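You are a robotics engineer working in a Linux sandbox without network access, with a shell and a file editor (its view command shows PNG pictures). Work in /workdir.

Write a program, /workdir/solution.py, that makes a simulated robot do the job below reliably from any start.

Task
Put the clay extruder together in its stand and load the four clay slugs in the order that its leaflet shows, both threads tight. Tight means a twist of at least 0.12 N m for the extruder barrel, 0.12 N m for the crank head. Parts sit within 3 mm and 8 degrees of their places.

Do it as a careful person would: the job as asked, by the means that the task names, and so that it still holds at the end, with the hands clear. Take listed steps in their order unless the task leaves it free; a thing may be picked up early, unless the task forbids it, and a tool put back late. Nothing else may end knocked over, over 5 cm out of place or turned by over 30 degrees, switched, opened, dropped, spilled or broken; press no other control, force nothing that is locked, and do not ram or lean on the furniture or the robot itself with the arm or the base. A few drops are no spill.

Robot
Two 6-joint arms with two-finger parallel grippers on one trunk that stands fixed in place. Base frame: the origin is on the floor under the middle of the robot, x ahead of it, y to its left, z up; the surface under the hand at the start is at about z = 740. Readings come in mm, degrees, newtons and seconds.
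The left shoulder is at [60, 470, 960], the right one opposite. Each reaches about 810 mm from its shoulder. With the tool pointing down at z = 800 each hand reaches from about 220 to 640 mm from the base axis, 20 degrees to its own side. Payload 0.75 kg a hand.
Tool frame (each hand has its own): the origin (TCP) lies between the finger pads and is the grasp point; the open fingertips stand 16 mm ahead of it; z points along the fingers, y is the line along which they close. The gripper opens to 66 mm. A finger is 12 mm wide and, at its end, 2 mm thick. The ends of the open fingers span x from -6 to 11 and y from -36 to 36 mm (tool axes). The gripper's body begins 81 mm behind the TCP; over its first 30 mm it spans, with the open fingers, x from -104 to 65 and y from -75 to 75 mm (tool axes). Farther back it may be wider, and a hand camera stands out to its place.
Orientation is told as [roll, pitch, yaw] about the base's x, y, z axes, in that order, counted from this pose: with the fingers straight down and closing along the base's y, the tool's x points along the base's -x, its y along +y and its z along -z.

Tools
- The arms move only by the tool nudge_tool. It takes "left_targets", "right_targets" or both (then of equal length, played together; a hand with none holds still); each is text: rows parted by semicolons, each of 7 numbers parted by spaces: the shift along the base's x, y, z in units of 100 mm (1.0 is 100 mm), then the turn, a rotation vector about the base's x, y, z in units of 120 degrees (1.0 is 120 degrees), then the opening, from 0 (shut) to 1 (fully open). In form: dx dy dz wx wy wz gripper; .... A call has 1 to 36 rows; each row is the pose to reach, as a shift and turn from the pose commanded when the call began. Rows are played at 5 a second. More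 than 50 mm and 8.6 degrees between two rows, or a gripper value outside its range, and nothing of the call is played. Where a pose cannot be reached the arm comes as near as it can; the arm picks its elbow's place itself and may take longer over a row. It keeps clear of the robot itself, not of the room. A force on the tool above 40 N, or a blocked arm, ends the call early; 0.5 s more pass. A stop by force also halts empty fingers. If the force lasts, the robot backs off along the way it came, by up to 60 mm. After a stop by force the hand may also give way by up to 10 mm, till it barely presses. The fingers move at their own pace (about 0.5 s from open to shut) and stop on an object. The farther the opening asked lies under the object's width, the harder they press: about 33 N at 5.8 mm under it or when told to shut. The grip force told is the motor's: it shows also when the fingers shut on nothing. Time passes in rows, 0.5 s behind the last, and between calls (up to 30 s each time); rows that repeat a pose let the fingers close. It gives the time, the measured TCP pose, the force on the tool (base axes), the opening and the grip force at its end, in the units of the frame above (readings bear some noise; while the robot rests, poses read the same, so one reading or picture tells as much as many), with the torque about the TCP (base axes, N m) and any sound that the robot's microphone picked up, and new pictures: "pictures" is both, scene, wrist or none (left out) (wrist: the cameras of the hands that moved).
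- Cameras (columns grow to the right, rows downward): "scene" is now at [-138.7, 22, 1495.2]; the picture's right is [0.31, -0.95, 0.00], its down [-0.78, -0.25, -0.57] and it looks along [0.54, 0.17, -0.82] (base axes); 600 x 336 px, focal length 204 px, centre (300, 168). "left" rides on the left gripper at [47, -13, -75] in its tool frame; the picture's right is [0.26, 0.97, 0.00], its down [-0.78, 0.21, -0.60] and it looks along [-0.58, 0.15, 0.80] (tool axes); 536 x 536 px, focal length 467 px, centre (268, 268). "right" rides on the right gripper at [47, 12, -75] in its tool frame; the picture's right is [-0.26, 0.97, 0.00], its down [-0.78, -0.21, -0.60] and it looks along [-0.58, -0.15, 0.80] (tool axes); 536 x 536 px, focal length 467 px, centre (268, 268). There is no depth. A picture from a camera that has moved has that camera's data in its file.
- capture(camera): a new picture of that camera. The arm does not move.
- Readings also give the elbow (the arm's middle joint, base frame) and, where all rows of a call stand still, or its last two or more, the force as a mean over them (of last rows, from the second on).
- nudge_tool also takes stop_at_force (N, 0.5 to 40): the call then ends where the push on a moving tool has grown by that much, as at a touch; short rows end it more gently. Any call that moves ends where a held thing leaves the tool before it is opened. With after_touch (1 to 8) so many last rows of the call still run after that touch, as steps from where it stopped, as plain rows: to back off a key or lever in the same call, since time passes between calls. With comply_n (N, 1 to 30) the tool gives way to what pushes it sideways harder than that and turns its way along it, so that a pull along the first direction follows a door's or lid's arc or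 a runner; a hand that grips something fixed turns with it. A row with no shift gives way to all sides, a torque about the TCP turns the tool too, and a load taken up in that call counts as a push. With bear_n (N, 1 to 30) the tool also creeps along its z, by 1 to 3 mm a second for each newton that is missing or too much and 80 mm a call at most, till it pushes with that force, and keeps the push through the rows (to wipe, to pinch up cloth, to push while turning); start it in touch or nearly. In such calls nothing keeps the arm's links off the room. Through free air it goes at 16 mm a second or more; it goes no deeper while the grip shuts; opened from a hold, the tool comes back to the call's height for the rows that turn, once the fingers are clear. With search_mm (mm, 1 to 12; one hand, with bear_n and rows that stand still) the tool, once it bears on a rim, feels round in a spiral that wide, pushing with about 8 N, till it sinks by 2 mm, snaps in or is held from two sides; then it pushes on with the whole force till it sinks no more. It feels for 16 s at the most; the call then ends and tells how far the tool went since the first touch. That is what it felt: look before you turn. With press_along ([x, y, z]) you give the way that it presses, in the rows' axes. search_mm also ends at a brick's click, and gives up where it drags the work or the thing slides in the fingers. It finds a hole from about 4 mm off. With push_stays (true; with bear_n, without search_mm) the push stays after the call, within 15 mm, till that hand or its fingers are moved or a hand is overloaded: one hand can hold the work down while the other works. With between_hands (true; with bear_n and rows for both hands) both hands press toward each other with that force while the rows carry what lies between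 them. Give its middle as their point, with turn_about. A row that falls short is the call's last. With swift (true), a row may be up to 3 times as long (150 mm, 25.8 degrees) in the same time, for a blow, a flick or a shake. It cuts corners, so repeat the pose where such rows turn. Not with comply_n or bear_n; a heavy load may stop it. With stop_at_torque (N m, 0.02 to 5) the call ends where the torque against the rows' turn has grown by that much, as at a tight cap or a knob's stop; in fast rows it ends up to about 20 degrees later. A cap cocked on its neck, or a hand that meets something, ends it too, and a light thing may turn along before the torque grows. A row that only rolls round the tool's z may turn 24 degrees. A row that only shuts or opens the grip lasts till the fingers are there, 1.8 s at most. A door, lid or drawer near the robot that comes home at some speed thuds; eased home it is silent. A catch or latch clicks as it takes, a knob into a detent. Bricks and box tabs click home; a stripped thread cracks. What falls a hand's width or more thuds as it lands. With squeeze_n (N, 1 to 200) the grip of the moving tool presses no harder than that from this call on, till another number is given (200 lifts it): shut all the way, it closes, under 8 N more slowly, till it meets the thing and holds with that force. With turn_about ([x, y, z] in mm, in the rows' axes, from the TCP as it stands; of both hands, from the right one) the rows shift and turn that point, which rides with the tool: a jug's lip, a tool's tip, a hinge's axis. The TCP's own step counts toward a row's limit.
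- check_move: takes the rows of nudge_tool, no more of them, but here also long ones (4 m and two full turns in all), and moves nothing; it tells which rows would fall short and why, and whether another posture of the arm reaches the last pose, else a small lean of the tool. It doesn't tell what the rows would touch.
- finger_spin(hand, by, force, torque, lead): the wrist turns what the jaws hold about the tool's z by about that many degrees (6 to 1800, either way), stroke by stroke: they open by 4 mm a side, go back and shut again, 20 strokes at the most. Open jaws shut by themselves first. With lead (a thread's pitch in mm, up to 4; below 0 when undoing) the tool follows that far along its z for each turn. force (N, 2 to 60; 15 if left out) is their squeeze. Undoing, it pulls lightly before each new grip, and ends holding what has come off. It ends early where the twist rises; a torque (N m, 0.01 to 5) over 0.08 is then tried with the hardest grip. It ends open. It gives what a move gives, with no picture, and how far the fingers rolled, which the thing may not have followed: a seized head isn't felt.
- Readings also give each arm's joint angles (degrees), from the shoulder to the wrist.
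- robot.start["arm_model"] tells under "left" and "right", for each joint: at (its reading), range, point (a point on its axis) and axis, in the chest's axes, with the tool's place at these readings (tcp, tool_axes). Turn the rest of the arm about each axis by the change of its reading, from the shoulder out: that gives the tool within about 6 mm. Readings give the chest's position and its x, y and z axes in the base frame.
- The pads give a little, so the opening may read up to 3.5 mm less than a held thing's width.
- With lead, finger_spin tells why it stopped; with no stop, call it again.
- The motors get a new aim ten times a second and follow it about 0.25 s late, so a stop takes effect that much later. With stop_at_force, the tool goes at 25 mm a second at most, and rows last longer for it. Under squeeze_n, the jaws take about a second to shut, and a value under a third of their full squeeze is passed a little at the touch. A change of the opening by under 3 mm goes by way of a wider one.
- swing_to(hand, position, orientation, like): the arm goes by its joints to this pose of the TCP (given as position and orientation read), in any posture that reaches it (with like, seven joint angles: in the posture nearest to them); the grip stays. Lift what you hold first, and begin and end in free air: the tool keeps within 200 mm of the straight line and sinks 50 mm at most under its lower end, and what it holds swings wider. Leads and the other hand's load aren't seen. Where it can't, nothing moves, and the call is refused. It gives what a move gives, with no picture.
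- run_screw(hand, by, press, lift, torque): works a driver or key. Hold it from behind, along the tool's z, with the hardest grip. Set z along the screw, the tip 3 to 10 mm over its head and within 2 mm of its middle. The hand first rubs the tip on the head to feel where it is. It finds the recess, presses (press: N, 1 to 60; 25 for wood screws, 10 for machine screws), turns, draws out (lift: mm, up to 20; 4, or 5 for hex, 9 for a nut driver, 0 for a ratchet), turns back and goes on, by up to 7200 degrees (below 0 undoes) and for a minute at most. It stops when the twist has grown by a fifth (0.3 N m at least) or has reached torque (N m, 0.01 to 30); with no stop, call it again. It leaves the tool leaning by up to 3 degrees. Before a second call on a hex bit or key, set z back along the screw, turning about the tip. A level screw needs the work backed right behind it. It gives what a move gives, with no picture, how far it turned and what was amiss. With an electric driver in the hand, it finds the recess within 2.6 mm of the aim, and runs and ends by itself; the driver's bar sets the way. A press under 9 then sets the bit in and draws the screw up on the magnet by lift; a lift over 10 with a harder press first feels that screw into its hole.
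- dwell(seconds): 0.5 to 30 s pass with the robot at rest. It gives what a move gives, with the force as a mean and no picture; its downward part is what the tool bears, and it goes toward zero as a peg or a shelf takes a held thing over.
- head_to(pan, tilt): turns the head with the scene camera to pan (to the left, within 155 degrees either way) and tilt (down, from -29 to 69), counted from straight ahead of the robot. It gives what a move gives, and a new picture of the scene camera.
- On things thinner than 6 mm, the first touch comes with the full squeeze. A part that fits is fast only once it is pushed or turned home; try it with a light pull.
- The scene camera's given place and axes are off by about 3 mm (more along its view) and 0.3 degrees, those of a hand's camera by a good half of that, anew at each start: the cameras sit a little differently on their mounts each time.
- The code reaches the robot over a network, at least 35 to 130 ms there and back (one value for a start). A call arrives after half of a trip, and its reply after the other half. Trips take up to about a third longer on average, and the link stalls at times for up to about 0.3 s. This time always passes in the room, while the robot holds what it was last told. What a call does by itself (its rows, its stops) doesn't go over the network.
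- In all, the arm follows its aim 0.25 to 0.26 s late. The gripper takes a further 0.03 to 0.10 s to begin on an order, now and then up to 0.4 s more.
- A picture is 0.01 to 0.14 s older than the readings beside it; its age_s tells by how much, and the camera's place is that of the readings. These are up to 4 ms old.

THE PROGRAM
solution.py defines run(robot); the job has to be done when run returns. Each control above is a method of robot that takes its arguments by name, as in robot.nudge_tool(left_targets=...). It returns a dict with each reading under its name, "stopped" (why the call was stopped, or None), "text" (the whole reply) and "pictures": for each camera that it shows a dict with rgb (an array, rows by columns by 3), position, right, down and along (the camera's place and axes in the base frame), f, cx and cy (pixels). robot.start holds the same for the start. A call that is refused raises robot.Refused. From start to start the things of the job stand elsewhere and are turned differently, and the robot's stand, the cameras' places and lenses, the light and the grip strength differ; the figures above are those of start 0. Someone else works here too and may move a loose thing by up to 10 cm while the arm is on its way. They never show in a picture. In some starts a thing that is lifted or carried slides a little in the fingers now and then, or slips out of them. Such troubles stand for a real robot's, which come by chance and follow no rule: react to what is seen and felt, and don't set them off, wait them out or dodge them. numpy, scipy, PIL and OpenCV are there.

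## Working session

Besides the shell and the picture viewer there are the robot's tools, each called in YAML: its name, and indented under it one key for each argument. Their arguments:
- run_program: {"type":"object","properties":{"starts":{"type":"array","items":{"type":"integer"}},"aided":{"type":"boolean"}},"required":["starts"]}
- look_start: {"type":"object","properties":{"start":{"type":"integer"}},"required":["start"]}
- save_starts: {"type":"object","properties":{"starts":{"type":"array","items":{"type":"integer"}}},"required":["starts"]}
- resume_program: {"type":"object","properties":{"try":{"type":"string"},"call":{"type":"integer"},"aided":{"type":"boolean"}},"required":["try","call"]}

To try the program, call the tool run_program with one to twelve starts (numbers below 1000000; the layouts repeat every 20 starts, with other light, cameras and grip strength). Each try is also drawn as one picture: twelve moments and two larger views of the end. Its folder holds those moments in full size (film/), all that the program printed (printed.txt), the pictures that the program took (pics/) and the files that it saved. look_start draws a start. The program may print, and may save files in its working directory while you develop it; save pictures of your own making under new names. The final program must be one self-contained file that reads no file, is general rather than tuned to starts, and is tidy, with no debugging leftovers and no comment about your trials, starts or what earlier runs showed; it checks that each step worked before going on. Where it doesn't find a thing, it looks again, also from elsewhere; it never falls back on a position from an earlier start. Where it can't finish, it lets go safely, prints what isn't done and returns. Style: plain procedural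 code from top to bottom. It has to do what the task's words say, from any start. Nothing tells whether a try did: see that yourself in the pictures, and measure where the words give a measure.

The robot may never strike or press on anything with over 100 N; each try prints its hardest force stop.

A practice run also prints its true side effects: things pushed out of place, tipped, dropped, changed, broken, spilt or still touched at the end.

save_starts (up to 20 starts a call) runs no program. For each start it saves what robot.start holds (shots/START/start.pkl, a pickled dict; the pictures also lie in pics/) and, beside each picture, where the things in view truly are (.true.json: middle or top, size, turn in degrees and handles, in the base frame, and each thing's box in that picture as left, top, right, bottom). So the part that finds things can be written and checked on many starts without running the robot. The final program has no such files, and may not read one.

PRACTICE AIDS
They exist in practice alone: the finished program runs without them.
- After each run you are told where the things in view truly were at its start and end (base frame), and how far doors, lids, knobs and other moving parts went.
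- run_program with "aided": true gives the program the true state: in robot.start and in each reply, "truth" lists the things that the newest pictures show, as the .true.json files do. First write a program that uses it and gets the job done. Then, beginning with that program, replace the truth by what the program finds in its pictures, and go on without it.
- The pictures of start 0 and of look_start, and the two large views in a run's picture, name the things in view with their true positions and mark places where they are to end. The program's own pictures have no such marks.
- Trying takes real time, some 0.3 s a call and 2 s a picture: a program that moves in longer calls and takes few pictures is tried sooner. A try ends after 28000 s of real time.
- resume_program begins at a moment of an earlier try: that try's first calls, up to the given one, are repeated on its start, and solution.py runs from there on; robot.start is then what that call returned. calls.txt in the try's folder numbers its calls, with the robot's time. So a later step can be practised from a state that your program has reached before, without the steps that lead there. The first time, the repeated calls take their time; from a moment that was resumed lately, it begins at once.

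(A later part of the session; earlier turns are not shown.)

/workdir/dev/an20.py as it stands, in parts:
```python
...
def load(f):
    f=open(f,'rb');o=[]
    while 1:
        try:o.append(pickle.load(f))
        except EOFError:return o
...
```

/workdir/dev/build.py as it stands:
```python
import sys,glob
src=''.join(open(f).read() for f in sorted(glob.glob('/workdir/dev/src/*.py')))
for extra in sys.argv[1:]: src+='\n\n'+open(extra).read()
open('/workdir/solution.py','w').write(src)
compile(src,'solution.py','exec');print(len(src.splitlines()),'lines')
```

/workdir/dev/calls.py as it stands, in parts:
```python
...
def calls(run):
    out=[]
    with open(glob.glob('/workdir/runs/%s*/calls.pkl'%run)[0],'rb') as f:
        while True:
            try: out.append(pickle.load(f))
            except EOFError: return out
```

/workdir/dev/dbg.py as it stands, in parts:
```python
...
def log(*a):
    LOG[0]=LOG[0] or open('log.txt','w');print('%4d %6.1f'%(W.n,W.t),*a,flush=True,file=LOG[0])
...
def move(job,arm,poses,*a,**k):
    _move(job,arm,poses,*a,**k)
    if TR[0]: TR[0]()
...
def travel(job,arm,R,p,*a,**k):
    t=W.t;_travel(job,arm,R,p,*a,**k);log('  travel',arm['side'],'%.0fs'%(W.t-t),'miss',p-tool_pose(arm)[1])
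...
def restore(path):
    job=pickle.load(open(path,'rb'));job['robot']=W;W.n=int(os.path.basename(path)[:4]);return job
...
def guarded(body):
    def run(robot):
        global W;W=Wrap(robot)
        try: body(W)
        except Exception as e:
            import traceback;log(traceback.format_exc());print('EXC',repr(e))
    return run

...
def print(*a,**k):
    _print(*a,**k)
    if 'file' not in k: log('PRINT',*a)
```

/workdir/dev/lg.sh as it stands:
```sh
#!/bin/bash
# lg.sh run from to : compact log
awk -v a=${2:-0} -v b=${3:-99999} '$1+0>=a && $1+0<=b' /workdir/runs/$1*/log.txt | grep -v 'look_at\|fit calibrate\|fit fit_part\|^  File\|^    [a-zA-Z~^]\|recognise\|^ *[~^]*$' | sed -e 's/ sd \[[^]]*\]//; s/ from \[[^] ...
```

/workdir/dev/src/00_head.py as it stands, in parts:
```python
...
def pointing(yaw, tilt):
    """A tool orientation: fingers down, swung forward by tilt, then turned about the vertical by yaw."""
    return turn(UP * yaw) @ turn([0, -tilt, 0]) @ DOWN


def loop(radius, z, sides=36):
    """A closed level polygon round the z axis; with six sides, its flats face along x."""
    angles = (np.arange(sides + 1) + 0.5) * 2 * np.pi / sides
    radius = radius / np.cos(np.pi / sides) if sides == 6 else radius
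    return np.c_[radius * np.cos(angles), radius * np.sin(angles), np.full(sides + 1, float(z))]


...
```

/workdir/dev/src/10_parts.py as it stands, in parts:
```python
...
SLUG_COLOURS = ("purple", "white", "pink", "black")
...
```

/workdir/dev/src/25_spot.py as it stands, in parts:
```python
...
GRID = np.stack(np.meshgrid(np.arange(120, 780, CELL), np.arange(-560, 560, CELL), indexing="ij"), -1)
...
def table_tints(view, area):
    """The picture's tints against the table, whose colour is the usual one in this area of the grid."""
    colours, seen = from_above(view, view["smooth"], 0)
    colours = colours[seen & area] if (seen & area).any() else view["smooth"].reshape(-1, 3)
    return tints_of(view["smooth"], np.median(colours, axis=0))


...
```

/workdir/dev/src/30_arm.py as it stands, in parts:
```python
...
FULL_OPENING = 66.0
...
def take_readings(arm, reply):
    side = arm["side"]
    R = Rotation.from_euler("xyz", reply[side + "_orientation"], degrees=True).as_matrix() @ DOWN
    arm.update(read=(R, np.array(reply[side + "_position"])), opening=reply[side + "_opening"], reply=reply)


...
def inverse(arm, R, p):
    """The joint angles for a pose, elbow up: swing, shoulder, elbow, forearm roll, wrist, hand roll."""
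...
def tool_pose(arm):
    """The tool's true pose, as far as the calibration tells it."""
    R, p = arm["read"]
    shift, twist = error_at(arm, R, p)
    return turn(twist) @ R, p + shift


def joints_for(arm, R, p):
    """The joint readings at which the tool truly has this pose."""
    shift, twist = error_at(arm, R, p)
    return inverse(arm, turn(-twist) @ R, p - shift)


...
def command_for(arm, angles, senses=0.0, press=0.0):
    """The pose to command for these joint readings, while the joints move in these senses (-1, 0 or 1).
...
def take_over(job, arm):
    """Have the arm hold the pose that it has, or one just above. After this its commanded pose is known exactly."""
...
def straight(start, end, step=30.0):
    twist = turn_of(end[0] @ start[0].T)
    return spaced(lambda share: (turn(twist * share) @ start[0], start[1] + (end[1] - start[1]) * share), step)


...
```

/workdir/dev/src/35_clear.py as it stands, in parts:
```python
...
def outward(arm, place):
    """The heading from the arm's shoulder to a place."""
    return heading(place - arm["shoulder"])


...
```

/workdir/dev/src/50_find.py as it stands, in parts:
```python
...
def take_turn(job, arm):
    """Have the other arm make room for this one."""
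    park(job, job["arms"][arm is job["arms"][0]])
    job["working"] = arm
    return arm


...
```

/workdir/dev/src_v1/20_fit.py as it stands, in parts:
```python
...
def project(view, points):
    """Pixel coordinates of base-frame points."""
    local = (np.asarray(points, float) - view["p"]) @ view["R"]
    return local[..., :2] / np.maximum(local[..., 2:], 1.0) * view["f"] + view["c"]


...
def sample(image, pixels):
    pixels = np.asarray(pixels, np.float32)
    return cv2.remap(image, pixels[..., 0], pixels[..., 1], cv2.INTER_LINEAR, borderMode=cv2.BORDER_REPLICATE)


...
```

View /workdir/runs/022_start128/film.png

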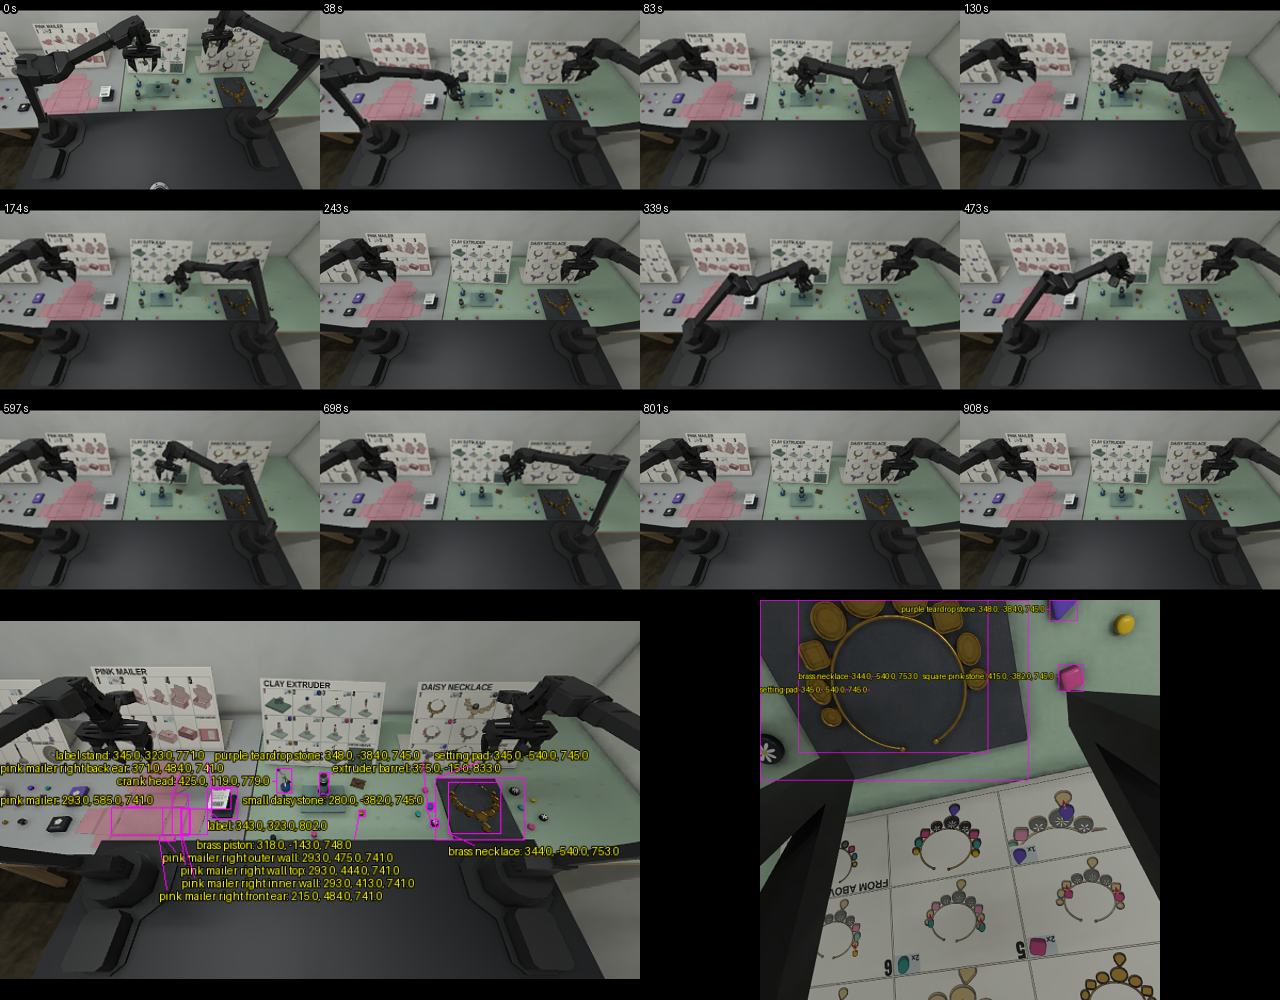

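```bash
cd /workdir && sed -n 1,40p dev/t_plan2.py | cut -c1-220; python3 - <<'EOF'
import json,glob
j=json.load(open('/workdir/shots/8/pics/000_scene.true.json'));print(type(j),str(j)[:500])
EOF
```

```text
import sys;sys.path.insert(0,'/workdir/dev')
from t_plan import *
np.set_printoptions(precision=0,suppress=True,linewidth=200)
ORDER=('nozzle','die','barrel',*SLUG_COLOURS,'piston','crank')
for a in sys.argv[1:]:
    s,name=a.split(':');s=int(s);job,pos=setup(s);k=ORDER.index(name)
    job['places']={n:pos[n] for n in ORDER[k:] if n in pos}
    for n in ORDER[:k]:
        if 'seat' in PARTS[n]: job['seats'][n]=np.eye(3),UP*PARTS[n]['seat']
    part=PARTS[name];R,p=pos[name];print(s,name,'at',p,'stand',job['stand'][1],'leaflet',job['leaflet'][1],round(heading(job['leaflet'][0][:,0])),{n:(q[1]-p)[:2] for n,q in job['places'].items() if 0<np.linalg.norm(q[1]-
    entry=job['stand'][1]+UP*mouth(job)[1];rp,rs=obstacles(job,p),obstacles(job,entry);pts=hand_points(part['width']+18)
    for arm in job['arms']:
        o=''
        for tilt in range(-16,57,8):
            c,y=best_yaw(arm,part['grip'],rp,pts,R,p,tilt,part['period']);c2,y2=best_yaw(arm,part['grip'],rs,pts,np.eye(3),entry+UP*15,tilt,60 if name=='nozzle' else 0)
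            P=grip_pose(part['grip'],p,y,tilt);o+=' %d:[y%.0f s%.0f c%.0f|%.0f]'%(tilt,y,slack(arm,*P),clearance(rp,pts@P[0].T+P[1]),c2)
        print('  ',arm['side'][0],o)
<class 'dict'> {'time_s': 0.0, 'things': [{'name': 'extruder nozzle', 'centre': [449.0, -240.0, 749.0], 'size': [37.0, 32.0, 18.0], 'yaw': 160.0, 'tilt': 0, 'foot_top_z': [740.0, 758.0], 'box': [355, 154, 365, 164]}, {'name': 'die disc', 'centre': [448.0, -144.0, 757.0], 'size': [25.0, 25.0, 4.0], 'yaw': -111.0, 'tilt': 0, 'foot_top_z': [755.0, 759.0], 'box': [330, 156, 337, 162]}, {'name': 'purple clay slug', 'centre': [374.0, -124.0, 747.0], 'size': [19.0, 19.0, 15.0], 'yaw': -153.0, 'tilt': 0, 'foot_top_z':
```

```bash
cd /workdir && cat dev/t_plan.py | cut -c1-240; python3 - <<'EOF'
import json,glob
for s in range(20):
    pos={}
    for f in glob.glob('/workdir/shots/%d/pics/*.true.json'%s):
        for t in json.load(open(f))['things']:
            n=t['name']
            if any(w in n for w in ('slug','piston','extruder nozzle','barrel','crank','die rest','extruder stand')): pos[n]=t['centre']
    st=pos.get('extruder stand')
    rel=[(p[0]-st[0],p[1]-st[1]) for p in pos.values()] if st else [(0,0)]
    print(s,st and [round(x) for x in st[:2]],'minx',sorted((round(p[0]),round(p[1]),n.split()[0]) for n,p in pos.items())[:1],'rel x %d %d y %d %d'%(min(r[0] for r in rel),max(r[0] for r in rel),min(r[1] for r in rel),max(r[1] for r in rel)),'missing',[k for k in ('purple','white','pink','black','piston','nozzle','barrel','crank','die rest') if not any(k in n for n in pos)])
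EOF
```

```text
import sys,pickle,json,glob,time;sys.path.insert(0,'/workdir');sys.path.insert(0,'/workdir/dev')
from t_scene import *
def setup(s):
    th=truth(s);st=pickle.load(open(f'shots/{s}/start.pkl','rb'));v=make_view(st['pictures']['scene'])
    stand=(np.eye(3),np.append(th['extruder stand']['centre'][:2],TABLE));lf=find_leaflet(v,stand[1]) or (np.eye(3),stand[1]+[195,15,0])
    job=dict(arms=[new_arm(st,x) for x in('left','right')],stand=stand,leaflet=lf,seats={},places={},put_in=[],clutter=[])
    pos={k:(turn(UP*th[n]['yaw']),np.append(th[n]['centre'][:2],TABLE+15*(k=='die'))) for k,n in N.items() if n in th}
    t=th.get('label stand')
    if t: job['clutter'].append((box([-45,-35,0],[45,35,65]),np.eye(3),np.append(t['centre'][:2],TABLE)))
    return job,pos
if __name__=='__main__':
  for s in map(int,sys.argv[1:]) if sys.argv[1:] else range(20):
    job,pos=setup(s);job['places']=dict(pos);out='';t=time.time()
    for name in('nozzle','die','barrel',*SLUG_COLOURS,'piston','crank'):
        if name in pos:
            c=plan(job,name);del job['places'][name]
            out+=' %s:%s%d/%.0f'%(name[:3],c['arm']['side'][0],c['tilt'],c['comfort'])+('!' if c['comfort']<4 else '')
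        if 'seat' in PARTS[name]: job['seats'][name]=np.eye(3),UP*PARTS[name]['seat']
    print(s,out,'%.0fs'%(time.time()-t),flush=True)
0 [425, -15] minx [(370, 121, 'white')] rel x -55 127 y -220 171 missing ['pink', 'piston']
1 [425, -15] minx [(254, 104, 'extruder')] rel x -171 113 y -154 219 missing []
2 [475, 85] minx [(302, 240, 'pink')] rel x -173 98 y -280 207 missing []
3 [475, -15] minx [(384, 6, 'extruder')] rel x -91 140 y -197 157 missing ['purple', 'pink', 'black']
4 [425, 85] minx [(248, 113, 'white')] rel x -177 118 y -240 191 missing ['die rest']
5 [425, 35] minx [(238, 74, 'extruder')] rel x -187 106 y -216 135 missing []
6 [475, 35] minx [(333, 12, 'white')] rel x -142 79 y -251 156 missing []
7 [425, 135] minx [(248, 49, 'brass')] rel x -177 134 y -202 200 missing []
8 [375, -15] minx [(226, 144, 'black')] rel x -149 74 y -225 159 missing ['white']
9 [425, 85] minx [(262, 217, 'pink')] rel x -163 113 y -110 157 missing ['purple', 'black', 'die rest']
10 [425, 85] minx [(299, 141, 'purple')] rel x -126 106 y -273 215 missing ['white']
11 [375, -65] minx [(279, 29, 'purple')] rel x -96 117 y -133 183 missing ['white', 'black']
12 [375, 85] minx [(274, -54, 'die')] rel x -101 89 y -235 172 missing ['purple', 'white', 'black']
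13 [425, 85] minx [(299, -44, 'die')] rel x -126 114 y -269 208 missing []
14 [425, -15] minx [(307, -176, 'extruder')] rel x -118 123 y -257 149 missing ['white']
15 [425, -115] minx [(273, 90, 'extruder')] rel x -152 127 y -273 205 missing ['pink']
16 [475, 85] minx [(337, 83, 'pink')] rel x -138 105 y -233 241 missing ['white']
17 [425, -15] minx [(284, -110, 'extruder')] rel x -141 103 y -217 215 missing ['piston']
18 [475, 35] minx [(361, -126, 'brass')] rel x -114 131 y -271 190 missing ['pink']
19 [425, 85] minx [(263, -100, 'white')] rel x -162 95 y -197 227 missing ['pink']
```

```bash
cd /workdir && cat > dev/an32.py <<'EOF'
import sys,glob,pickle,re,cv2,numpy as np
for f in sorted(glob.glob('dev/src/*.py'))[:4]: exec(open(f).read())
np.set_printoptions(precision=2,suppress=True,linewidth=200)
area=np.abs(GRID-[420,0]).max(2)<250
rows=[]
for run in sys.argv[1:]:
  for d in sorted(glob.glob('runs/%s*'%run)):
    marks=[]
    for l in open(d+'/log.txt'):
        m=re.match(r'\s*(\d+)\s+[\d.]+ (locate|pick)\s+(?:left |right )?(\w+)',l)
        if m: marks.append((int(m.group(1)),m.group(2),m.group(3)))
    for f in sorted(glob.glob(d+'/views/*.pkl')):
        n=int(f.split('/')[-1][:4]);mk=[m for m in marks if m[0]<n]
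        if not mk or mk[-1][2] not in SLUG_COLOURS+('piston',) or mk[-1][1]!='locate': continue
        v=pickle.load(open(f,'rb'))
        if v.get('who')!='fit_part': continue
        h=np.vstack(v['shape']['solids'])[:,2].max()
        if h>17 or v['fit']['share']<0.55 or v['fit']['count']<20: continue
        name=mk[-1][2];v['smooth']=cv2.GaussianBlur(v['rgb'].astype(np.float32),(0,0),0.6);fit=v['fit']
        tints=table_tints(v,area)
        top=np.vstack([loop(r,h,12) for r in (1.5,3,4.5,6)])+fit['p']
        t=sample(tints,project(v,top)[None])[0];c=sample(v['smooth'],project(v,top)[None])[0].mean(1)
        ring=fit['p']+np.vstack([loop(r,4,24) for r in (19,23)]);s=sample(tints,project(v,ring)[None])[0]
        rows.append((name,d[5:],n,fit['share'],fit['count'],c.std()/(c.mean()+25),np.median(t,0),np.median(s,0),fit['p']))
pickle.dump(rows,open('dev/an32.pkl','wb'))
for r in sorted(rows,key=lambda r:(r[0],-r[3])):
    if r[3]>0.64: print('%s %s %d %.2f %d std %.2f'%r[:6],r[6],r[7],r[8][:2].round())
EOF
python3 dev/an32.py 021_start10 021_start116 022 | grep -v '^pink\|^purple' | sed 's/_start/:/' | awk '!seen[$1 $2 $4]++' | head -75
```

```text
black 021:116 400 1.00 54 std 0.01 [ 0.09  0.17 -0.39] [-0.03 -0.02 -0.04] [586.  94.]
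black 021:116 398 0.97 35 std 0.07 [ 0.11  0.17 -0.37] [-0.   -0.   -0.02] [583.  98.]
black 021:100 406 0.96 54 std 0.01 [ 0.11  0.18 -0.42] [-0.01 -0.01 -0.06] [411. 161.]
black 022:121 390 0.96 53 std 0.01 [ 0.12  0.18 -0.38] [ 0.    0.   -0.03] [307. -73.]
black 022:126 414 0.96 53 std 0.01 [ 0.1   0.19 -0.38] [-0.01 -0.   -0.02] [382. -14.]
black 022:127 391 0.96 52 std 0.01 [ 0.11  0.19 -0.42] [-0.01 -0.01 -0.06] [562. 337.]
black 021:100 403 0.95 43 std 0.05 [ 0.1   0.19 -0.35] [-0.01 -0.01  0.04] [409. 163.]
black 021:116 409 0.77 48 std 0.03 [ 0.1   0.13 -0.44] [ 0.09  0.08 -0.23] [467. -56.]
black 021:116 374 0.75 54 std 0.24 [0.1  0.11 0.1 ] [0.11 0.1  0.18] [454. 418.]
black 022:126 414 0.72 32 std 0.06 [ 0.07  0.17 -0.37] [ 0.1   0.12 -0.12] [476. 338.]
black 021:116 387 0.70 56 std 0.10 [ 0.1   0.11 -0.41] [-0.01  0.02 -0.11] [380. 321.]
black 021:100 406 0.69 37 std 0.40 [ 0.12  0.08 -0.2 ] [0.09 0.05 0.04] [591.  90.]
black 021:116 385 0.68 61 std 0.05 [ 0.11  0.09 -0.1 ] [ 0.    0.02 -0.05] [398. 295.]
black 021:100 403 0.67 31 std 0.22 [-0.   -0.01 -0.02] [ 0.03  0.01 -0.  ] [591. 212.]
black 021:100 390 0.66 43 std 0.34 [ 0.09  0.11 -0.37] [-0.01  0.    0.05] [514. 138.]
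black 022:127 391 0.65 29 std 0.04 [-0.37  0.49 -0.29] [-0.01 -0.   -0.13] [529. 282.]
piston 021:116 458 1.00 52 std 0.01 [ 0.33 -0.71 -0.15] [-0.   -0.   -0.02] [ 367. -149.]
piston 021:100 450 0.98 53 std 0.01 [ 0.36 -0.73 -0.24] [ 0.01 -0.01 -0.06] [267.  86.]
piston 022:121 422 0.98 52 std 0.01 [ 0.36 -0.74 -0.27] [ 0.    0.   -0.09] [307.  98.]
piston 022:126 454 0.96 52 std 0.01 [ 0.34 -0.69 -0.15] [-0.01  0.   -0.02] [ 422. -124.]
piston 022:127 448 0.94 53 std 0.01 [ 0.36 -0.74 -0.27] [ 0.01  0.   -0.08] [251.  52.]
white 022:132 561 0.97 44 std 0.01 [0.1  0.09 0.18] [ 0.    0.   -0.02] [194. 125.]
white 022:127 314 0.97 54 std 0.01 [0.12 0.1  0.17] [ 0.   -0.   -0.04] [279. 132.]
white 021:100 329 0.95 54 std 0.01 [0.11 0.09 0.2 ] [-0.01 -0.01 -0.05] [367. 126.]
white 021:116 321 0.94 54 std 0.01 [0.1  0.09 0.2 ] [-0.   -0.   -0.02] [294. 192.]
white 022:121 319 0.94 53 std 0.01 [0.11 0.1  0.2 ] [-0.01 -0.01 -0.06] [410. 123.]
white 022:132 418 0.93 44 std 0.01 [0.1  0.09 0.18] [-0.    0.   -0.03] [194. 124.]
white 022:126 356 0.92 55 std 0.02 [0.1  0.09 0.17] [-0.02 -0.   -0.05] [331.  16.]
white 022:132 369 0.92 44 std 0.01 [0.1  0.09 0.18] [-0.    0.   -0.03] [194. 126.]
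white 022:128 429 0.91 55 std 0.20 [ 0.09  0.1  -0.05] [0.09 0.08 0.08] [343. 298.]
white 022:132 469 0.91 44 std 0.01 [0.1  0.09 0.18] [ 0.    0.   -0.03] [194. 125.]
white 022:132 324 0.90 44 std 0.01 [0.1  0.09 0.18] [ 0.    0.   -0.03] [194. 126.]
white 022:132 514 0.88 43 std 0.01 [0.1  0.09 0.18] [ 0.    0.   -0.03] [194. 126.]
white 022:121 283 0.88 53 std 0.01 [0.11 0.09 0.18] [-0.01 -0.01 -0.05] [408. 121.]
white 022:128 397 0.88 48 std 0.15 [0.12 0.12 0.21] [0.12 0.1  0.36] [288. 268.]
white 021:100 329 0.87 29 std 0.08 [0.11 0.14 0.18] [ 0.1   0.11 -0.04] [ 571. -203.]
white 022:132 425 0.86 46 std 0.17 [0.12 0.14 0.45] [0.12 0.12 0.61] [330. 464.]
white 022:128 425 0.86 39 std 0.16 [0.12 0.12 0.17] [0.12 0.1  0.19] [289. 272.]
white 022:128 384 0.84 55 std 0.20 [ 0.09  0.09 -0.07] [0.09 0.08 0.09] [344. 298.]
white 022:132 331 0.84 46 std 0.18 [0.12 0.12 0.38] [0.12 0.11 0.67] [332. 460.]
white 022:128 401 0.83 55 std 0.20 [ 0.08  0.09 -0.07] [0.09 0.08 0.09] [344. 298.]
white 022:128 382 0.82 50 std 0.19 [0.12 0.12 0.07] [0.12 0.1  0.18] [350. 312.]
white 022:132 521 0.82 46 std 0.18 [0.12 0.12 0.38] [0.13 0.1  0.67] [332. 461.]
white 022:128 312 0.81 52 std 0.18 [0.1  0.11 0.01] [0.1  0.1  0.13] [350. 297.]
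white 022:128 427 0.80 40 std 0.09 [0.13 0.1  0.42] [0.12 0.1  0.31] [391. 319.]
white 022:132 376 0.80 46 std 0.17 [0.12 0.13 0.37] [0.13 0.11 0.66] [332. 461.]
white 022:128 331 0.78 55 std 0.18 [ 0.09  0.1  -0.04] [0.09 0.08 0.08] [342. 297.]
white 022:132 476 0.76 46 std 0.17 [0.12 0.13 0.34] [0.13 0.1  0.64] [332. 459.]
white 022:132 397 0.75 51 std 0.18 [-0.02  0.08  0.21] [-0.02  0.06  0.26] [358. 383.]
white 022:126 356 0.75 33 std 0.21 [0.12 0.09 0.18] [-0.01  0.   -0.02] [ 378. -325.]
white 022:128 399 0.75 49 std 0.21 [0.12 0.12 0.11] [0.12 0.1  0.21] [352. 316.]
white 022:132 568 0.72 46 std 0.17 [0.12 0.13 0.44] [0.12 0.11 0.66] [332. 457.]
white 022:128 419 0.71 52 std 0.18 [ 0.1   0.11 -0.02] [ 0.1   0.11 -0.05] [343. 297.]
white 022:128 327 0.69 48 std 0.09 [0.12 0.1  0.33] [0.12 0.1  0.36] [323. 274.]
white 022:128 380 0.68 48 std 0.09 [0.12 0.1  0.34] [0.12 0.1  0.36] [324. 274.]
white 022:132 542 0.67 50 std 0.10 [-0.02  0.03  0.15] [-0.02  0.04  0.14] [388. 442.]
white 022:128 421 0.66 50 std 0.10 [0.1  0.08 0.14] [0.1  0.08 0.09] [389. 346.]
white 022:132 462 0.66 40 std 0.05 [ 0.4  -0.15 -0.22] [ 0.36 -0.12 -0.23] [256. -62.]
white 022:132 456 0.64 33 std 0.20 [0.1  0.06 0.08] [ 0.06  0.06 -0.06] [505. -49.]
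white 022:128 327 0.64 48 std 0.11 [0.12 0.1  0.35] [ 0.12  0.1  -0.01] [368. 273.]
```

```bash
cd /workdir && W=260 dev/lg.sh 022_start121 283 316 | grep -v 'rise'; echo; grep -n 'in the left hand' runs/022_start126/log.txt | head -2 | cut -c1-80; W=260 dev/lg.sh 022_start126 176 190 | grep -v 'rise'; W=200 dev/lg.sh 022_start126 300 322 | grep -v 'rise\|travel'; echo; for r in runs/022_*; do grep -B6 ' plan ' $r/log.txt | grep 'fit_part\| plan ' | awk '/fit_part/{if($6>m){m=$6;n=$8}} / plan /{printf "%s:%.2f/%d/%s,%s ",substr($4,1,3),m,n,substr($7,9),substr($9,6);m=0}'; echo; done
```

```text
 283 546.9 slug_colour [408.4 121.1 739.9] -> white
 283 546.9 plan white -> {score=8.50 comfort=10.00 arm=left tilt=12 pick_yaw=-45.06 put_yaw=-52.93}
 283 546.9 pick left white -45.06 12
 284 550.8 travel left 4s miss [-1. -2.3 0.5]
 286 553.3 steer 2.5 4 0.2,-4.8,-11.1/0.4 -1.8,-0.1,0.7/0.2 
 294 563.1 steer 1.1 1.3 -0.6,-1.3,-7.1/0.2 -0.8,-2.1,0.2/0.5 -1.8,-0.4,0.3/0.3 0.3,-2.0,2.3/0.3 -2.0,0.1,-0.3/0.3 -1.7,0.6,-0.3/0.2 -1.1,0.0,0.2/0.2 -0.2,-1.5,0.7/0.4 -0.4,-0.6,0.5/0.3 
 295 565.3 fingers 0 -> 17.5 9.8
 297 567.8 fit measure_load share 0.95 n 87 p [0.9 0.2 18.6] r [-64.9 -156.8 6.7]
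 297 567.8 put_in left white -52.93
 298 573.9 travel left 6s miss [-1.7 -1.5 5.9]
 299 574.7 fit measure_load share 1.00 n 85 p [1.3 0.1 18.] r [-65.7 -158.8 5.2]
 299 574.7 fit measure_mouth share 0.78 n 348 p [422.4 -11.7 876.6] r [0.4 -0.2 1.2]
 299 574.7 measure_mouth -> (R[0.4 -0.2 1.2] [422.5 -11.1 877.2])
 302 579.4 steer 2 3 -7.9,4.5,1.4/2.0 -2.1,-2.4,1.0/0.4 -1.2,2.1,-2.1/0.4 -1.5,-2.1,11.5/0.7 
 302 579.4 put_in TROUBLE something is in the left hand's way
 302 579.4 PRINT white: something is in the left hand's way
 302 579.4 recover 
 302 579.4 put_back left
 304 585.8 travel left 5s miss [0.1 -2.9 2.]
 309 594.1 down 0:-0.5,0.6,10.6 0:1.6,1.8,7.5 0:0.9,0.4,4.2 0:2.3,1.8,1.2 0:1.0,0.7,1.5
 311 596.7 fingers 66.0 -> 66.1 0.0
 314 601.0 fingers 66.0 -> 66.1 0.0
 316 608.0 travel left 4s miss [2.7 0.3 -1.3]

180: 182  353.6 screw TROUBLE something is in the left hand's way
181: 182  353.6 PRINT barrel: something is in the left hand's way
 177 339.8 fingers 66.0 -> 65.7 0.1
 179 349.2 travel left 7s miss [1. -0. 4.]
 182 353.6 steer 2.5 4 6.7,2.8,-40.8/2.5 -0.1,-1.0,4.7/0.4 1.9,-1.6,10.0/0.8 
 182 353.6 screw TROUBLE something is in the left hand's way
 182 353.6 PRINT barrel: something is in the left hand's way
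 182 353.6 recover 
 184 355.9 fingers 66.0 -> 65.6 0.0
 185 358.5 CHECKPOINT barrel_in
 185 358.5 screw barrel
 185 358.5 plan_strokes barrel -> (left 8 (-118.36 25.64))
 186 360.4 travel left 2s miss [2.1 -1.4 3.6]
 188 363.4 steer 2.5 4 7.3,2.1,-39.7/2.7 0.4,-0.1,-3.0/0.4 
 189 364.6 steer 1.1 3.0 1.4,0.4,-10.9/0.4 0.8,-0.5,-1.4/0.3 
 190 365.8 fingers 0 -> 28.2 33.2
 190 365.8 grip tcp [472. 37.3 863.2] yaw 25.5 F [-17.4 19.3 -3.9] T 0.0 op 28.2
 300 525.8 twists 4 1 6 1 1 5 13 12 13 13 21 13 17 18 18 20 55 51
 300 525.8 stroke 144 turned 98 dev [-1.3 -1.2 -2.6] [0. 0. -1.7] op 26.8
 302 528.1 fingers 66.0 -> 65.9 0.1
 305 534.3 fit measure_seat share 0.92 n 461 p [474.5 35.3 789.2] r [-0.8 -0.6 -25.2]
 305 534.3 fit measure_seat share 0.86 n 194 p [474.6 35.3 791.5] r [-1.5 -2. -25.2]
 305 534.3 measure_seat left barrel -> ((R[-1.5 -2. -25.2] [474.6 35.3 791.5]) 2.30 1.57)
 305 534.3 screw TROUBLE the barrel is hard to turn before it is down
 305 534.3 PRINT barrel: the barrel is hard to turn before it is down
 305 534.3 recover 
 305 534.3 CHECKPOINT barrel_in
 305 534.3 screw barrel
 305 534.3 plan_strokes barrel -> (left 8 (-120.36 27.64))
 308 543.4 steer 2.5 4 5.0,4.3,-44.5/2.3 -0.1,-0.6,-3.4/0.3 
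 309 544.6 steer 1.1 3.0 0.9,-0.0,-11.3/1.3 0.5,0.2,-2.2/0.4 
 310 545.7 fingers 0 -> 26.7 33.6
 310 545.7 grip tcp [472.1 35.5 862.5] yaw 27.7 F [-22.7 24.2 -3.5] T 0.0 op 26.7
 314 550.7 twists 33 30 59 56
 314 550.7 stroke 148 turned 10 dev [-0.4 0.7 -4.2] [-0.2 0.9 -4.1] op 26.7
 316 553.5 fingers 66.0 -> 65.8 0.1
 319 561.1 fit measure_seat share 0.92 n 462 p [474.6 35.6 788.9] r [-1.2 0.4 -35.1]
 319 561.1 fit measure_seat share 0.84 n 196 p [474.6 35.6 790.9] r [-1.1 -1.9 -35.1]
 319 561.1 measure_seat left barrel -> ((R[-1.1 -1.9 -35.1] [474.6 35.6 790.9]) 2.04 2.23)
 319 561.1 CHECKPOINT purple
 321 567.5 locate purple

noz:0.93/150/1.58,16 die:0.99/39/10.00,4 bar:0.92/147/9.11,8 pur:0.98/53/10.00,8 whi:0.88/53/10.00,12 whi:0.94/53/10.00,12 pin:1.00/53/9.67,12 bla:0.96/53/10.00,8 pis:0.98/52/10.00,12 cra:0.92/149/9.40,12 
noz:0.92/123/9.35,24 die:0.93/40/9.78,24 bar:0.87/147/9.01,8 pur:1.00/54/10.00,12 whi:0.92/55/10.00,12 pin:0.96/53/10.00,24 bla:0.96/53/9.44,12 pis:0.96/52/9.56,24 cra:0.97/157/-2.91,8 
noz:0.80/126/9.87,0 die:0.82/39/-0.04,4 bar:0.95/146/9.56,44 pur:1.00/52/4.80,8 whi:0.97/54/10.00,0 pin:1.00/52/9.38,12 bla:0.96/52/9.11,0 pis:0.94/53/9.78,0 cra:0.94/137/9.51,0 
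noz:0.91/145/9.71,0 die:0.95/40/9.22,0 bar:0.92/146/9.67,0 pur:0.98/54/6.96,-8 whi:0.81/52/-0.29,12 whi:0.38/27/-0.83,12 whi:0.84/55/-0.84,12 whi:0.83/55/-0.87,12 whi:0.83/51/-0.22,12 whi:0.91/55/-0.94,12 
noz:0.95/150/9.68,20 die:0.86/42/10.00,4 bar:0.96/150/7.69,16 pur:1.00/52/10.00,0 whi:0.53/35/-1.08,12 
noz:0.00/0/9.77,4 die:1.00/39/9.89,4 bar:0.82/151/9.56,16 
```

```bash
cd /workdir && cat > dev/cj.py <<'EOF'
import pickle,numpy as np,sys,glob
np.set_printoptions(precision=2,suppress=True,linewidth=200,floatmode='fixed')
f=open(glob.glob('/workdir/runs/%s*/calls.pkl'%sys.argv[1])[0],'rb');a,b=int(sys.argv[2]),int(sys.argv[3])
while True:
    try:c=pickle.load(f)
    except EOFError:break
    if a<=c['n']<=b: print(c['n'],c['rows'],c['true'][1].round(1),'qr',c['qr'][:5],'lag',(c['qc']-c['qr'])[:5],'qj',c['qj'][1:3])
EOF
python3 dev/cj.py 022_start121 286 302; python3 dev/cj.py 022_start137 163 172
```

```text
286 4 [407.90 122.20 774.50] qr [-46.76 -42.55  84.27   2.54  33.63] lag [-0.10 -1.50 -0.17  0.38  0.13] qj [36.20 95.40]
287 3 [408.00 123.00 767.20] qr [-46.88 -41.59  84.16   3.39  33.08] lag [-0.01 -1.29 -0.44 -0.31 -0.05] qj [37.10 95.40]
288 3 [409.10 121.30 767.00] qr [-46.88 -41.42  83.90   3.16  32.87] lag [-0.01 -1.41 -0.25 -0.26  0.13] qj [37.40 95.10]
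289 3 [407.00 122.90 765.10] qr [-46.90 -41.42  84.35   3.02  32.72] lag [ 0.02 -1.42 -0.66 -0.21  0.32] qj [37.40 95.50]
290 3 [409.30 120.80 767.70] qr [-46.90 -41.39  83.66   3.15  33.17] lag [ 0.04 -1.46 -0.12 -0.37 -0.03] qj [37.30 94.90]
291 3 [409.00 120.30 767.70] qr [-46.89 -41.41  83.71   2.78  33.05] lag [ 0.04 -1.47 -0.03 -0.09  0.03] qj [37.30 94.90]
292 3 [408.40 120.90 767.10] qr [-46.88 -41.50  84.04   2.74  32.70] lag [ 0.04 -1.40 -0.26  0.01  0.35] qj [37.30 95.20]
293 3 [407.50 122.40 766.60] qr [-46.87 -41.44  83.96   2.93  33.32] lag [ 0.04 -1.43 -0.20 -0.10 -0.16] qj [37.30 95.20]
294 3 [407.60 121.50 766.90] qr [-46.88 -41.49  84.03   2.70  33.01] lag [ 0.05 -1.39 -0.26  0.13  0.01] qj [37.30 95.20]
295 2 [408.20 122.70 767.10] qr [-46.79 -41.50  83.96   2.93  33.28] lag [-0.03 -1.38 -0.19 -0.11 -0.25] qj [37.30 95.20]
296 5 [409.70 123.30 790.90] qr [-46.66 -44.40  83.77   3.08  36.17] lag [-0.01 -1.50 -0.35  0.10  0.44] qj [34.40 94.90]
297 1 [409.00 124.20 791.00] qr [-46.70 -44.41  83.69   3.30  36.67] lag [ 0.03 -1.49 -0.27 -0.12 -0.06] qj [34.40 94.90]
298 22 [429.40 -15.00 912.30] qr [-54.35 -26.35  24.48   2.34  78.91] lag [-0.20 -2.60  0.24  0.18 -0.48] qj [52.40 35.80]
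299 1 [429.50 -14.80 912.80] qr [-54.33 -26.39  24.47   2.34  78.97] lag [-0.22 -2.56  0.26  0.19 -0.53] qj [52.40 35.70]
300 3 [423.60  -7.80 913.20] qr [-54.66 -27.15  25.62   3.20  80.70] lag [-0.19 -1.74 -0.49 -0.11 -0.10] qj [51.80 36.50]
301 3 [422.70 -12.30 916.30] qr [-54.94 -26.66  24.15   3.09  81.08] lag [ 0.02 -2.20  0.91 -0.04 -0.52] qj [52.20 35.20]
302 3 [423.10  -8.20 902.70] qr [-54.65 -26.67  26.68   3.00  79.56] lag [-0.24 -2.36 -1.09  0.05  0.82] qj [52.10 37.80]
163 1 [427.10 -12.10 919.80] qr [ 52.49 -25.00  19.87  -3.49  92.62] lag [-0.10 -1.20  0.15  0.11 -0.64] qj [53.80 31.10]
164 8 [425.80 -16.10 866.30] qr [ 52.32 -21.33  22.94  -3.43  89.63] lag [-0.05 -1.82 -0.81  0.05  0.19] qj [57.60 34.00]
165 3 [427.50 -14.00 878.40] qr [ 52.33 -22.22  22.37  -3.45  89.81] lag [-0.07 -0.96 -0.44  0.08  0.08] qj [56.40 33.90]
166 3 [426.70 -15.10 874.20] qr [ 52.32 -21.69  22.14  -3.42  90.21] lag [-0.08 -1.15 -0.17  0.07 -0.32] qj [57.20 33.10]
167 3 [425.90 -15.80 855.50] qr [ 52.33 -21.03  24.43  -3.44  87.83] lag [-0.11 -1.62 -0.96  0.11  0.45] qj [57.70 35.70]
168 3 [425.90 -15.90 858.30] qr [ 52.32 -21.70  25.19  -3.41  87.37] lag [-0.12 -1.07 -1.96  0.10  1.11] qj [57.10 36.30]
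169 3 [425.80 -15.80 863.20] qr [ 52.30 -21.50  23.86  -3.32  88.68] lag [-0.12 -1.12 -1.17  0.02  0.20] qj [57.30 35.00]
170 3 [426.80 -16.80 860.90] qr [ 52.16 -21.51  24.33  -3.31  88.23] lag [ 0.01 -1.04 -1.65 -0.01  0.53] qj [57.20 35.70]
171 3 [427.40 -16.40 864.00] qr [ 52.17 -21.55  23.81  -3.41  88.60] lag [ 0.04 -0.93 -1.33  0.06  0.20] qj [57.30 34.80]
172 3 [427.30 -16.00 861.90] qr [ 52.19 -21.25  23.62  -3.36  88.57] lag [ 0.07 -1.14 -1.13  0.02  0.13] qj [57.60 34.70]
```

```bash
cd /workdir && sed -n '322,330p' runs/022_start121/calls.txt; grep -n ' 556\.\| 557\.' runs/022_start121/calls.txt; cat > solution.py <<'EOF'
def run(robot):
    def show(r,t=''): print(t,r['clock'],r['left_position'],r['left_orientation'],r['left_force'],r['left_joint angles'])
    show(robot.start)
    for k in range(6): show(robot.nudge_tool(left_targets='0 0 0 0 0 0 0.55'))
    for k in range(3): show(robot.dwell(seconds=2),'dwell')
    show(robot.nudge_tool(left_targets='0.02 -0.02 0.1 0 0 0 0.55; 0.04 -0.04 0.2 0 0 0 0.55'),'move')
    for k in range(6): show(robot.nudge_tool(left_targets='0 0 0 0 0 0 0.55'))
EOF
```

```text
322 621.7 s nudge_tool
323 622.9 s nudge_tool
324 624.1 s nudge_tool
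325 625.5 s nudge_tool
326 626.7 s nudge_tool
327 628.2 s nudge_tool
328 629.4 s nudge_tool
329 630.6 s nudge_tool
330 631.9 s nudge_tool
289:289 556.9 s nudge_tool
```

resume_program:
  try: "022_start121"
  call: 289

```text
start 121: the program ran to its end; ended at 572 s after 16 calls; force stops 0; side effects: none; picture: runs/023_start121/film.png
truly, at the start (base frame, mm): extruder nozzle middle [527.0, -44.0, 749.0], turned 36.0 degrees; die disc middle [482.0, -169.0, 757.0], turned -98.0 degrees; purple clay slug middle [343.0, -152.0, 747.0], turned -107.0 degrees; white clay slug middle [411.0, 116.0, 747.0], turned 113.0 degrees; pink clay slug middle [538.0, 204.0, 747.0], turned -50.0 degrees; black clay slug middle [310.0, -76.0, 747.0], turned 72.0 degrees; brass piston middle [310.0, 95.0, 748.0], turned -106.0 degrees; extruder barrel middle [255.0, 104.0, 783.0], turned 131.0 degrees; crank head middle [513.0, 129.0, 779.0], turned 106.0 degrees; extruder stand middle [425.0, -15.0, 765.0], turned -90.0 degrees; label middle [393.0, 323.0, 802.0], turned -90.0 degrees; die rest middle [482.0, -169.0, 747.0], turned -98.0 degrees; label stand middle [395.0, 323.0, 771.0], turned -90.0 degrees; oval teal stone middle [365.0, -335.0, 745.0], turned -90.0 degrees; round yellow stone middle [430.0, -335.0, 745.0], turned -105.0 degrees; small daisy stone middle [330.0, -382.0, 745.0], turned -70.0 degrees
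truly, at the end (base frame, mm): extruder nozzle middle [425.0, -15.0, 791.0], turned 28.0 degrees; white clay slug middle [411.0, 116.0, 747.0], turned 113.0 degrees; pink clay slug middle [538.0, 204.0, 747.0], turned -50.0 degrees; brass piston middle [310.0, 95.0, 748.0], turned -106.0 degrees; extruder barrel middle [425.0, -15.0, 833.0], turned -142.0 degrees; crank head middle [513.0, 129.0, 779.0], turned 106.0 degrees; extruder stand middle [425.0, -15.0, 765.0], turned -90.0 degrees; label stand middle [395.0, 323.0, 771.0], turned -90.0 degrees; label middle [393.0, 323.0, 802.0], turned -90.0 degrees; brass necklace middle [394.0, -540.0, 753.0], turned -90.0 degrees; small daisy stone middle [330.0, -382.0, 745.0], turned -70.0 degrees; setting pad middle [395.0, -540.0, 745.0], turned -90.0 degrees; purple teardrop stone middle [398.0, -384.0, 745.0], turned -115.0 degrees; oval teal stone middle [365.0, -335.0, 745.0], turned -90.0 degrees; die rest middle [482.0, -169.0, 747.0], turned -98.0 degrees; pink mailer right inner wall middle [343.0, 413.0, 741.0], turned to -0.0 degrees (shut 90.0, open 0.0)
truly, parts that move: pink mailer right outer wall turns from 90 (shut) to 0 (open) degrees: -0 at the start, -0 to -0 on the way, -0 at the end; pink mailer right wall top turns from 90 (shut) to 0 (open) degrees: -0 at the start, -0 to -0 on the way, -0 at the end; pink mailer right inner wall turns from 90 (shut) to 0 (open) degrees: -0 at the start, -0 to -0 on the way, -0 at the end; pink mailer right front ear turns from 90 (shut) to 0 (open) degrees: -0 at the start, -0 to -0 on the way, -0 at the end; pink mailer right back ear turns from 90 (shut) to 0 (open) degrees: 0 at the start, 0 to 0 on the way, 0 at the end
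 553.7 [404.5, 109.4, 765.3] [2.3, -14.0, -49.9] [-0.9, 1.0, -0.6] [46.9, 37.4, 0.0, 95.3, -2.8, 33.3, -0.6]
 554.5 [405.2, 108.9, 765.8] [2.3, -14.4, -49.9] [4.7, -4.9, -1.3] [46.9, 37.3, 0.0, 95.3, -2.8, 33.0, -0.6]
 555.4 [405.2, 109.0, 765.8] [2.3, -14.4, -49.9] [4.2, -4.2, -0.7] [46.9, 37.3, 0.0, 95.3, -2.8, 32.9, -0.6]
 556.2 [405.2, 109.1, 765.8] [2.3, -14.4, -49.9] [2.6, -4.6, -0.8] [46.9, 37.3, 0.0, 95.3, -2.8, 32.9, -0.6]
 557.0 [405.2, 109.1, 765.8] [2.3, -14.4, -49.9] [3.1, -4.0, -1.3] [46.9, 37.3, 0.0, 95.4, -2.8, 32.9, -0.6]
 557.8 [405.3, 109.2, 765.8] [2.3, -14.4, -49.9] [2.6, -4.1, -1.0] [46.9, 37.3, 0.0, 95.4, -2.8, 32.9, -0.6]
 558.6 [405.3, 109.2, 765.8] [2.3, -14.4, -49.9] [2.6, -3.4, -2.2] [46.9, 37.3, 0.0, 95.4, -2.8, 32.9, -0.6]
dwell 561.2 [405.3, 109.3, 765.9] [2.3, -14.4, -49.9] [2.3, -2.7, -1.3] [46.9, 37.3, 0.0, 95.4, -2.8, 32.9, -0.6]
dwell 563.8 [405.4, 109.4, 766.0] [2.3, -14.4, -49.9] [1.6, -2.3, -1.1] [46.9, 37.3, 0.0, 95.4, -2.8, 32.9, -0.6]
dwell 566.5 [405.5, 109.3, 766.0] [2.3, -14.4, -49.9] [2.1, -2.3, -2.5] [46.9, 37.3, 0.0, 95.4, -2.9, 32.9, -0.6]
move 567.5 [404.9, 110.6, 771.9] [2.3, -12.8, -49.9] [-2.0, 2.3, -8.8] [46.8, 36.9, 0.0, 94.3, -2.8, 36.0, -0.7]
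 568.3 [405.0, 110.4, 772.7] [2.3, -12.8, -49.9] [-1.9, 1.5, -9.3] [46.8, 36.9, 0.0, 94.2, -2.8, 36.2, -0.8]
 569.1 [405.2, 110.1, 773.2] [2.3, -12.9, -49.9] [-0.7, 0.9, -7.7] [46.8, 36.8, 0.0, 94.1, -2.8, 36.2, -0.8]
 569.9 [405.5, 109.7, 773.8] [2.3, -12.9, -49.9] [-0.6, 0.5, -8.3] [46.8, 36.8, 0.0, 94.1, -2.8, 36.2, -0.8]
 570.7 [405.7, 109.5, 774.3] [2.3, -13.0, -49.9] [-0.3, 0.8, -8.6] [46.8, 36.8, 0.0, 94.0, -2.8, 36.2, -0.8]
 571.5 [406.0, 109.5, 774.7] [2.3, -13.0, -49.9] [0.7, -1.0, -8.5] [46.8, 36.7, 0.0, 94.0, -2.8, 36.2, -0.8]
 572.3 [406.2, 109.2, 775.1] [2.3, -13.1, -49.9] [0.8, -0.8, -8.8] [46.8, 36.7, 0.0, 94.0, -2.8, 36.2, -0.8]
```

```bash
cd /workdir && ls runs/022_start121/ck runs/022_start137/ck && cat > dev/x_settle.py <<'EOF'
def commands2(arm, way, press=0.0, hold=1, fade=1, still=0, gain=1.0):
    last, senses, poses = inverse(arm, *arm["read"]), np.zeros(6), [arm["aim"]]
    for pose in way:
        angles = joints_for(arm, *pose)
        moving = np.abs(angles - last) > 0.06
        senses[moving], last[moving] = np.sign(angles - last)[moving], angles[moving]
        poses += straight(poses[-1], command_for(arm, angles, senses*gain, press), 48.0)
    poses=poses[1:]+poses[-1:]*hold
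    for k in range(fade): poses+=straight(poses[-1], command_for(arm, angles, senses*gain*(1-(k+1)/fade), press), 48.0)
    return poses+poses[-1:]*still
def body(robot):
    import glob
    side='left' if robot.start['left_position'][0]<0 else None
    ck=CK[round(robot.start['clock'])>400]
    job=restore(ck[0]);arm=job['arms'][ck[1]]
    for a in job['arms']: take_readings(a,robot.start);take_over(job,a)
    take_turn(job,arm);rng=np.random.default_rng(1);out=[]
    st=job['stand'][1]
    for R,p in ((pointing(outward(arm,st),14),st+[0,0,185]),(pointing(outward(arm,st)+30,4),st+[-60,np.sign(arm['shoulder'][1])*110,125])):
      travel(job,arm,R,p,FULL_OPENING)
      for name,kw in (('A',{}),('B',dict(still=3)),('C',dict(hold=2,fade=2,still=2)),('D',dict(hold=2,fade=2,still=2,gain=0.75))):
        M=[];S=[]
        for k in range(9):
            t=p+rng.normal(0,1.5,3)*[1,1,1.5]
            move(job,arm,commands2(arm,straight(tool_pose(arm),(R,t),12),0,**kw));a=tool_pose(arm)[1];q0=inverse(arm,*arm['read'])
            move(job,arm,[arm['aim']]);b=tool_pose(arm)[1];M.append(b-t);S.append(b-a)
            out.append((name,joints_for(arm,R,t),q0,inverse(arm,*arm['read'])))
        M=np.array(M);S=np.array(S);print(name,'elbow %.0f'%inverse(arm,R,p)[2],'mean',M.mean(0),'sd',M.std(0),'max',abs(M).max(0),'late rms',np.sqrt((S**2).mean(0)))
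    pickle.dump(out,open('settle.pkl','wb'))
run=guarded(body)
EOF
python3 - <<'EOF'
import glob
a=glob.glob('/workdir/runs/022_start137/ck/*_barrel.pkl')[0];b=glob.glob('/workdir/runs/022_start121/ck/*_white.pkl')[0]
open('/workdir/dev/x_ck.py','w').write('CK=[(%r,1),(%r,0)]\n'%(a,b));print(a,b)
EOF
python3 dev/build.py dev/dbg.py dev/x_ck.py dev/x_settle.py
```

```text
runs/022_start121/ck:
0027_nozzle.pkl
0060_die.pkl
0081_barrel.pkl
0113_barrel_in.pkl
0256_purple.pkl
0279_white.pkl
0353_pink.pkl
0386_black.pkl
0418_piston.pkl
0455_crank.pkl
0483_crank_in.pkl

runs/022_start137/ck:
0027_nozzle.pkl
0108_die.pkl
0135_barrel.pkl
0161_barrel_in.pkl
/workdir/runs/022_start137/ck/0135_barrel.pkl /workdir/runs/022_start121/ck/0279_white.pkl
1576 lines
```

resume_program:
  try: "022_start121"
  call: 279

```text
start 121: the program ran to its end; ended at 734 s after 149 calls; force stops 0; side effects: none; picture: runs/024_start121/film.png
truly, at the start (base frame, mm): extruder nozzle middle [527.0, -44.0, 749.0], turned 36.0 degrees; die disc middle [482.0, -169.0, 757.0], turned -98.0 degrees; purple clay slug middle [343.0, -152.0, 747.0], turned -107.0 degrees; white clay slug middle [411.0, 116.0, 747.0], turned 113.0 degrees; pink clay slug middle [538.0, 204.0, 747.0], turned -50.0 degrees; black clay slug middle [310.0, -76.0, 747.0], turned 72.0 degrees; brass piston middle [310.0, 95.0, 748.0], turned -106.0 degrees; extruder barrel middle [255.0, 104.0, 783.0], turned 131.0 degrees; crank head middle [513.0, 129.0, 779.0], turned 106.0 degrees; extruder stand middle [425.0, -15.0, 765.0], turned -90.0 degrees; label middle [393.0, 323.0, 802.0], turned -90.0 degrees; die rest middle [482.0, -169.0, 747.0], turned -98.0 degrees; label stand middle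 [395.0, 323.0, 771.0], turned -90.0 degrees; oval teal stone middle [365.0, -335.0, 745.0], turned -90.0 degrees; round yellow stone middle [430.0, -335.0, 745.0], turned -105.0 degrees; small daisy stone middle [330.0, -382.0, 745.0], turned -70.0 degrees
truly, at the end (base frame, mm): extruder nozzle middle [425.0, -15.0, 791.0], turned 28.0 degrees; white clay slug middle [411.0, 116.0, 747.0], turned 113.0 degrees; pink clay slug middle [538.0, 204.0, 747.0], turned -50.0 degrees; brass piston middle [310.0, 95.0, 748.0], turned -106.0 degrees; extruder barrel middle [425.0, -15.0, 833.0], turned -142.0 degrees; crank head middle [513.0, 129.0, 779.0], turned 106.0 degrees; extruder stand middle [425.0, -15.0, 765.0], turned -90.0 degrees; label middle [393.0, 323.0, 802.0], turned -90.0 degrees; label stand middle [395.0, 323.0, 771.0], turned -90.0 degrees; brass necklace middle [394.0, -540.0, 753.0], turned -90.0 degrees; small daisy stone middle [330.0, -382.0, 745.0], turned -70.0 degrees; setting pad middle [395.0, -540.0, 745.0], turned -90.0 degrees; purple teardrop stone middle [398.0, -384.0, 745.0], turned -115.0 degrees; oval teal stone middle [365.0, -335.0, 745.0], turned -90.0 degrees; square pink stone middle [465.0, -382.0, 745.0], turned -80.0 degrees; round yellow stone middle [430.0, -335.0, 745.0], turned -105.0 degrees
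truly, parts that move: pink mailer right outer wall turns from 90 (shut) to 0 (open) degrees: -0 at the start, -0 to -0 on the way, -0 at the end; pink mailer right wall top turns from 90 (shut) to 0 (open) degrees: -0 at the start, -0 to -0 on the way, -0 at the end; pink mailer right inner wall turns from 90 (shut) to 0 (open) degrees: -0 at the start, -0 to -0 on the way, -0 at the end; pink mailer right front ear turns from 90 (shut) to 0 (open) degrees: -0 at the start, -0 to -0 on the way, -0 at the end; pink mailer right back ear turns from 90 (shut) to 0 (open) degrees: 0 at the start, 0 to 0 on the way, 0 at the end
A elbow 36 mean [ 1.   0.6 -0.1] sd [0.5 0.9 1.8] max [1.6 2.7 3.4] late rms [0.5 0.6 1.1]
B elbow 36 mean [ 0.3  0.7 -1.6] sd [0.4 0.7 2.6] max [1.  2.  5.1] late rms [0.1 0.1 0.2]
C elbow 36 mean [0.5 0.5 0.9] sd [1.1 0.9 2.6] max [2.3 1.9 5.2] late rms [0.1 0.1 0.1]
D elbow 36 mean [ 1.   0.6 -1.1] sd [0.8 0.7 3.5] max [1.9 1.7 6.1] late rms [0.1 0.1 0.2]
A elbow 76 mean [ 1.1  0.9 -0.8] sd [0.9 0.6 0.9] max [2.4 2.1 2.2] late rms [0.1 0.1 0.1]
B elbow 76 mean [ 0.4  0.8 -0.5] sd [0.8 0.9 0.9] max [1.5 2.3 1.8] late rms [0.1 0.1 0.1]
C elbow 76 mean [ 1.2  1.1 -0.7] sd [1.2 0.6 1.2] max [2.7 1.9 2.4] late rms [0.1 0.1 0.1]
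D elbow 76 mean [ 0.7  0.9 -0.6] sd [0.4 0.6 2.4] max [1.4 1.9 4.5] late rms [0.1 0.1 0.1]
```

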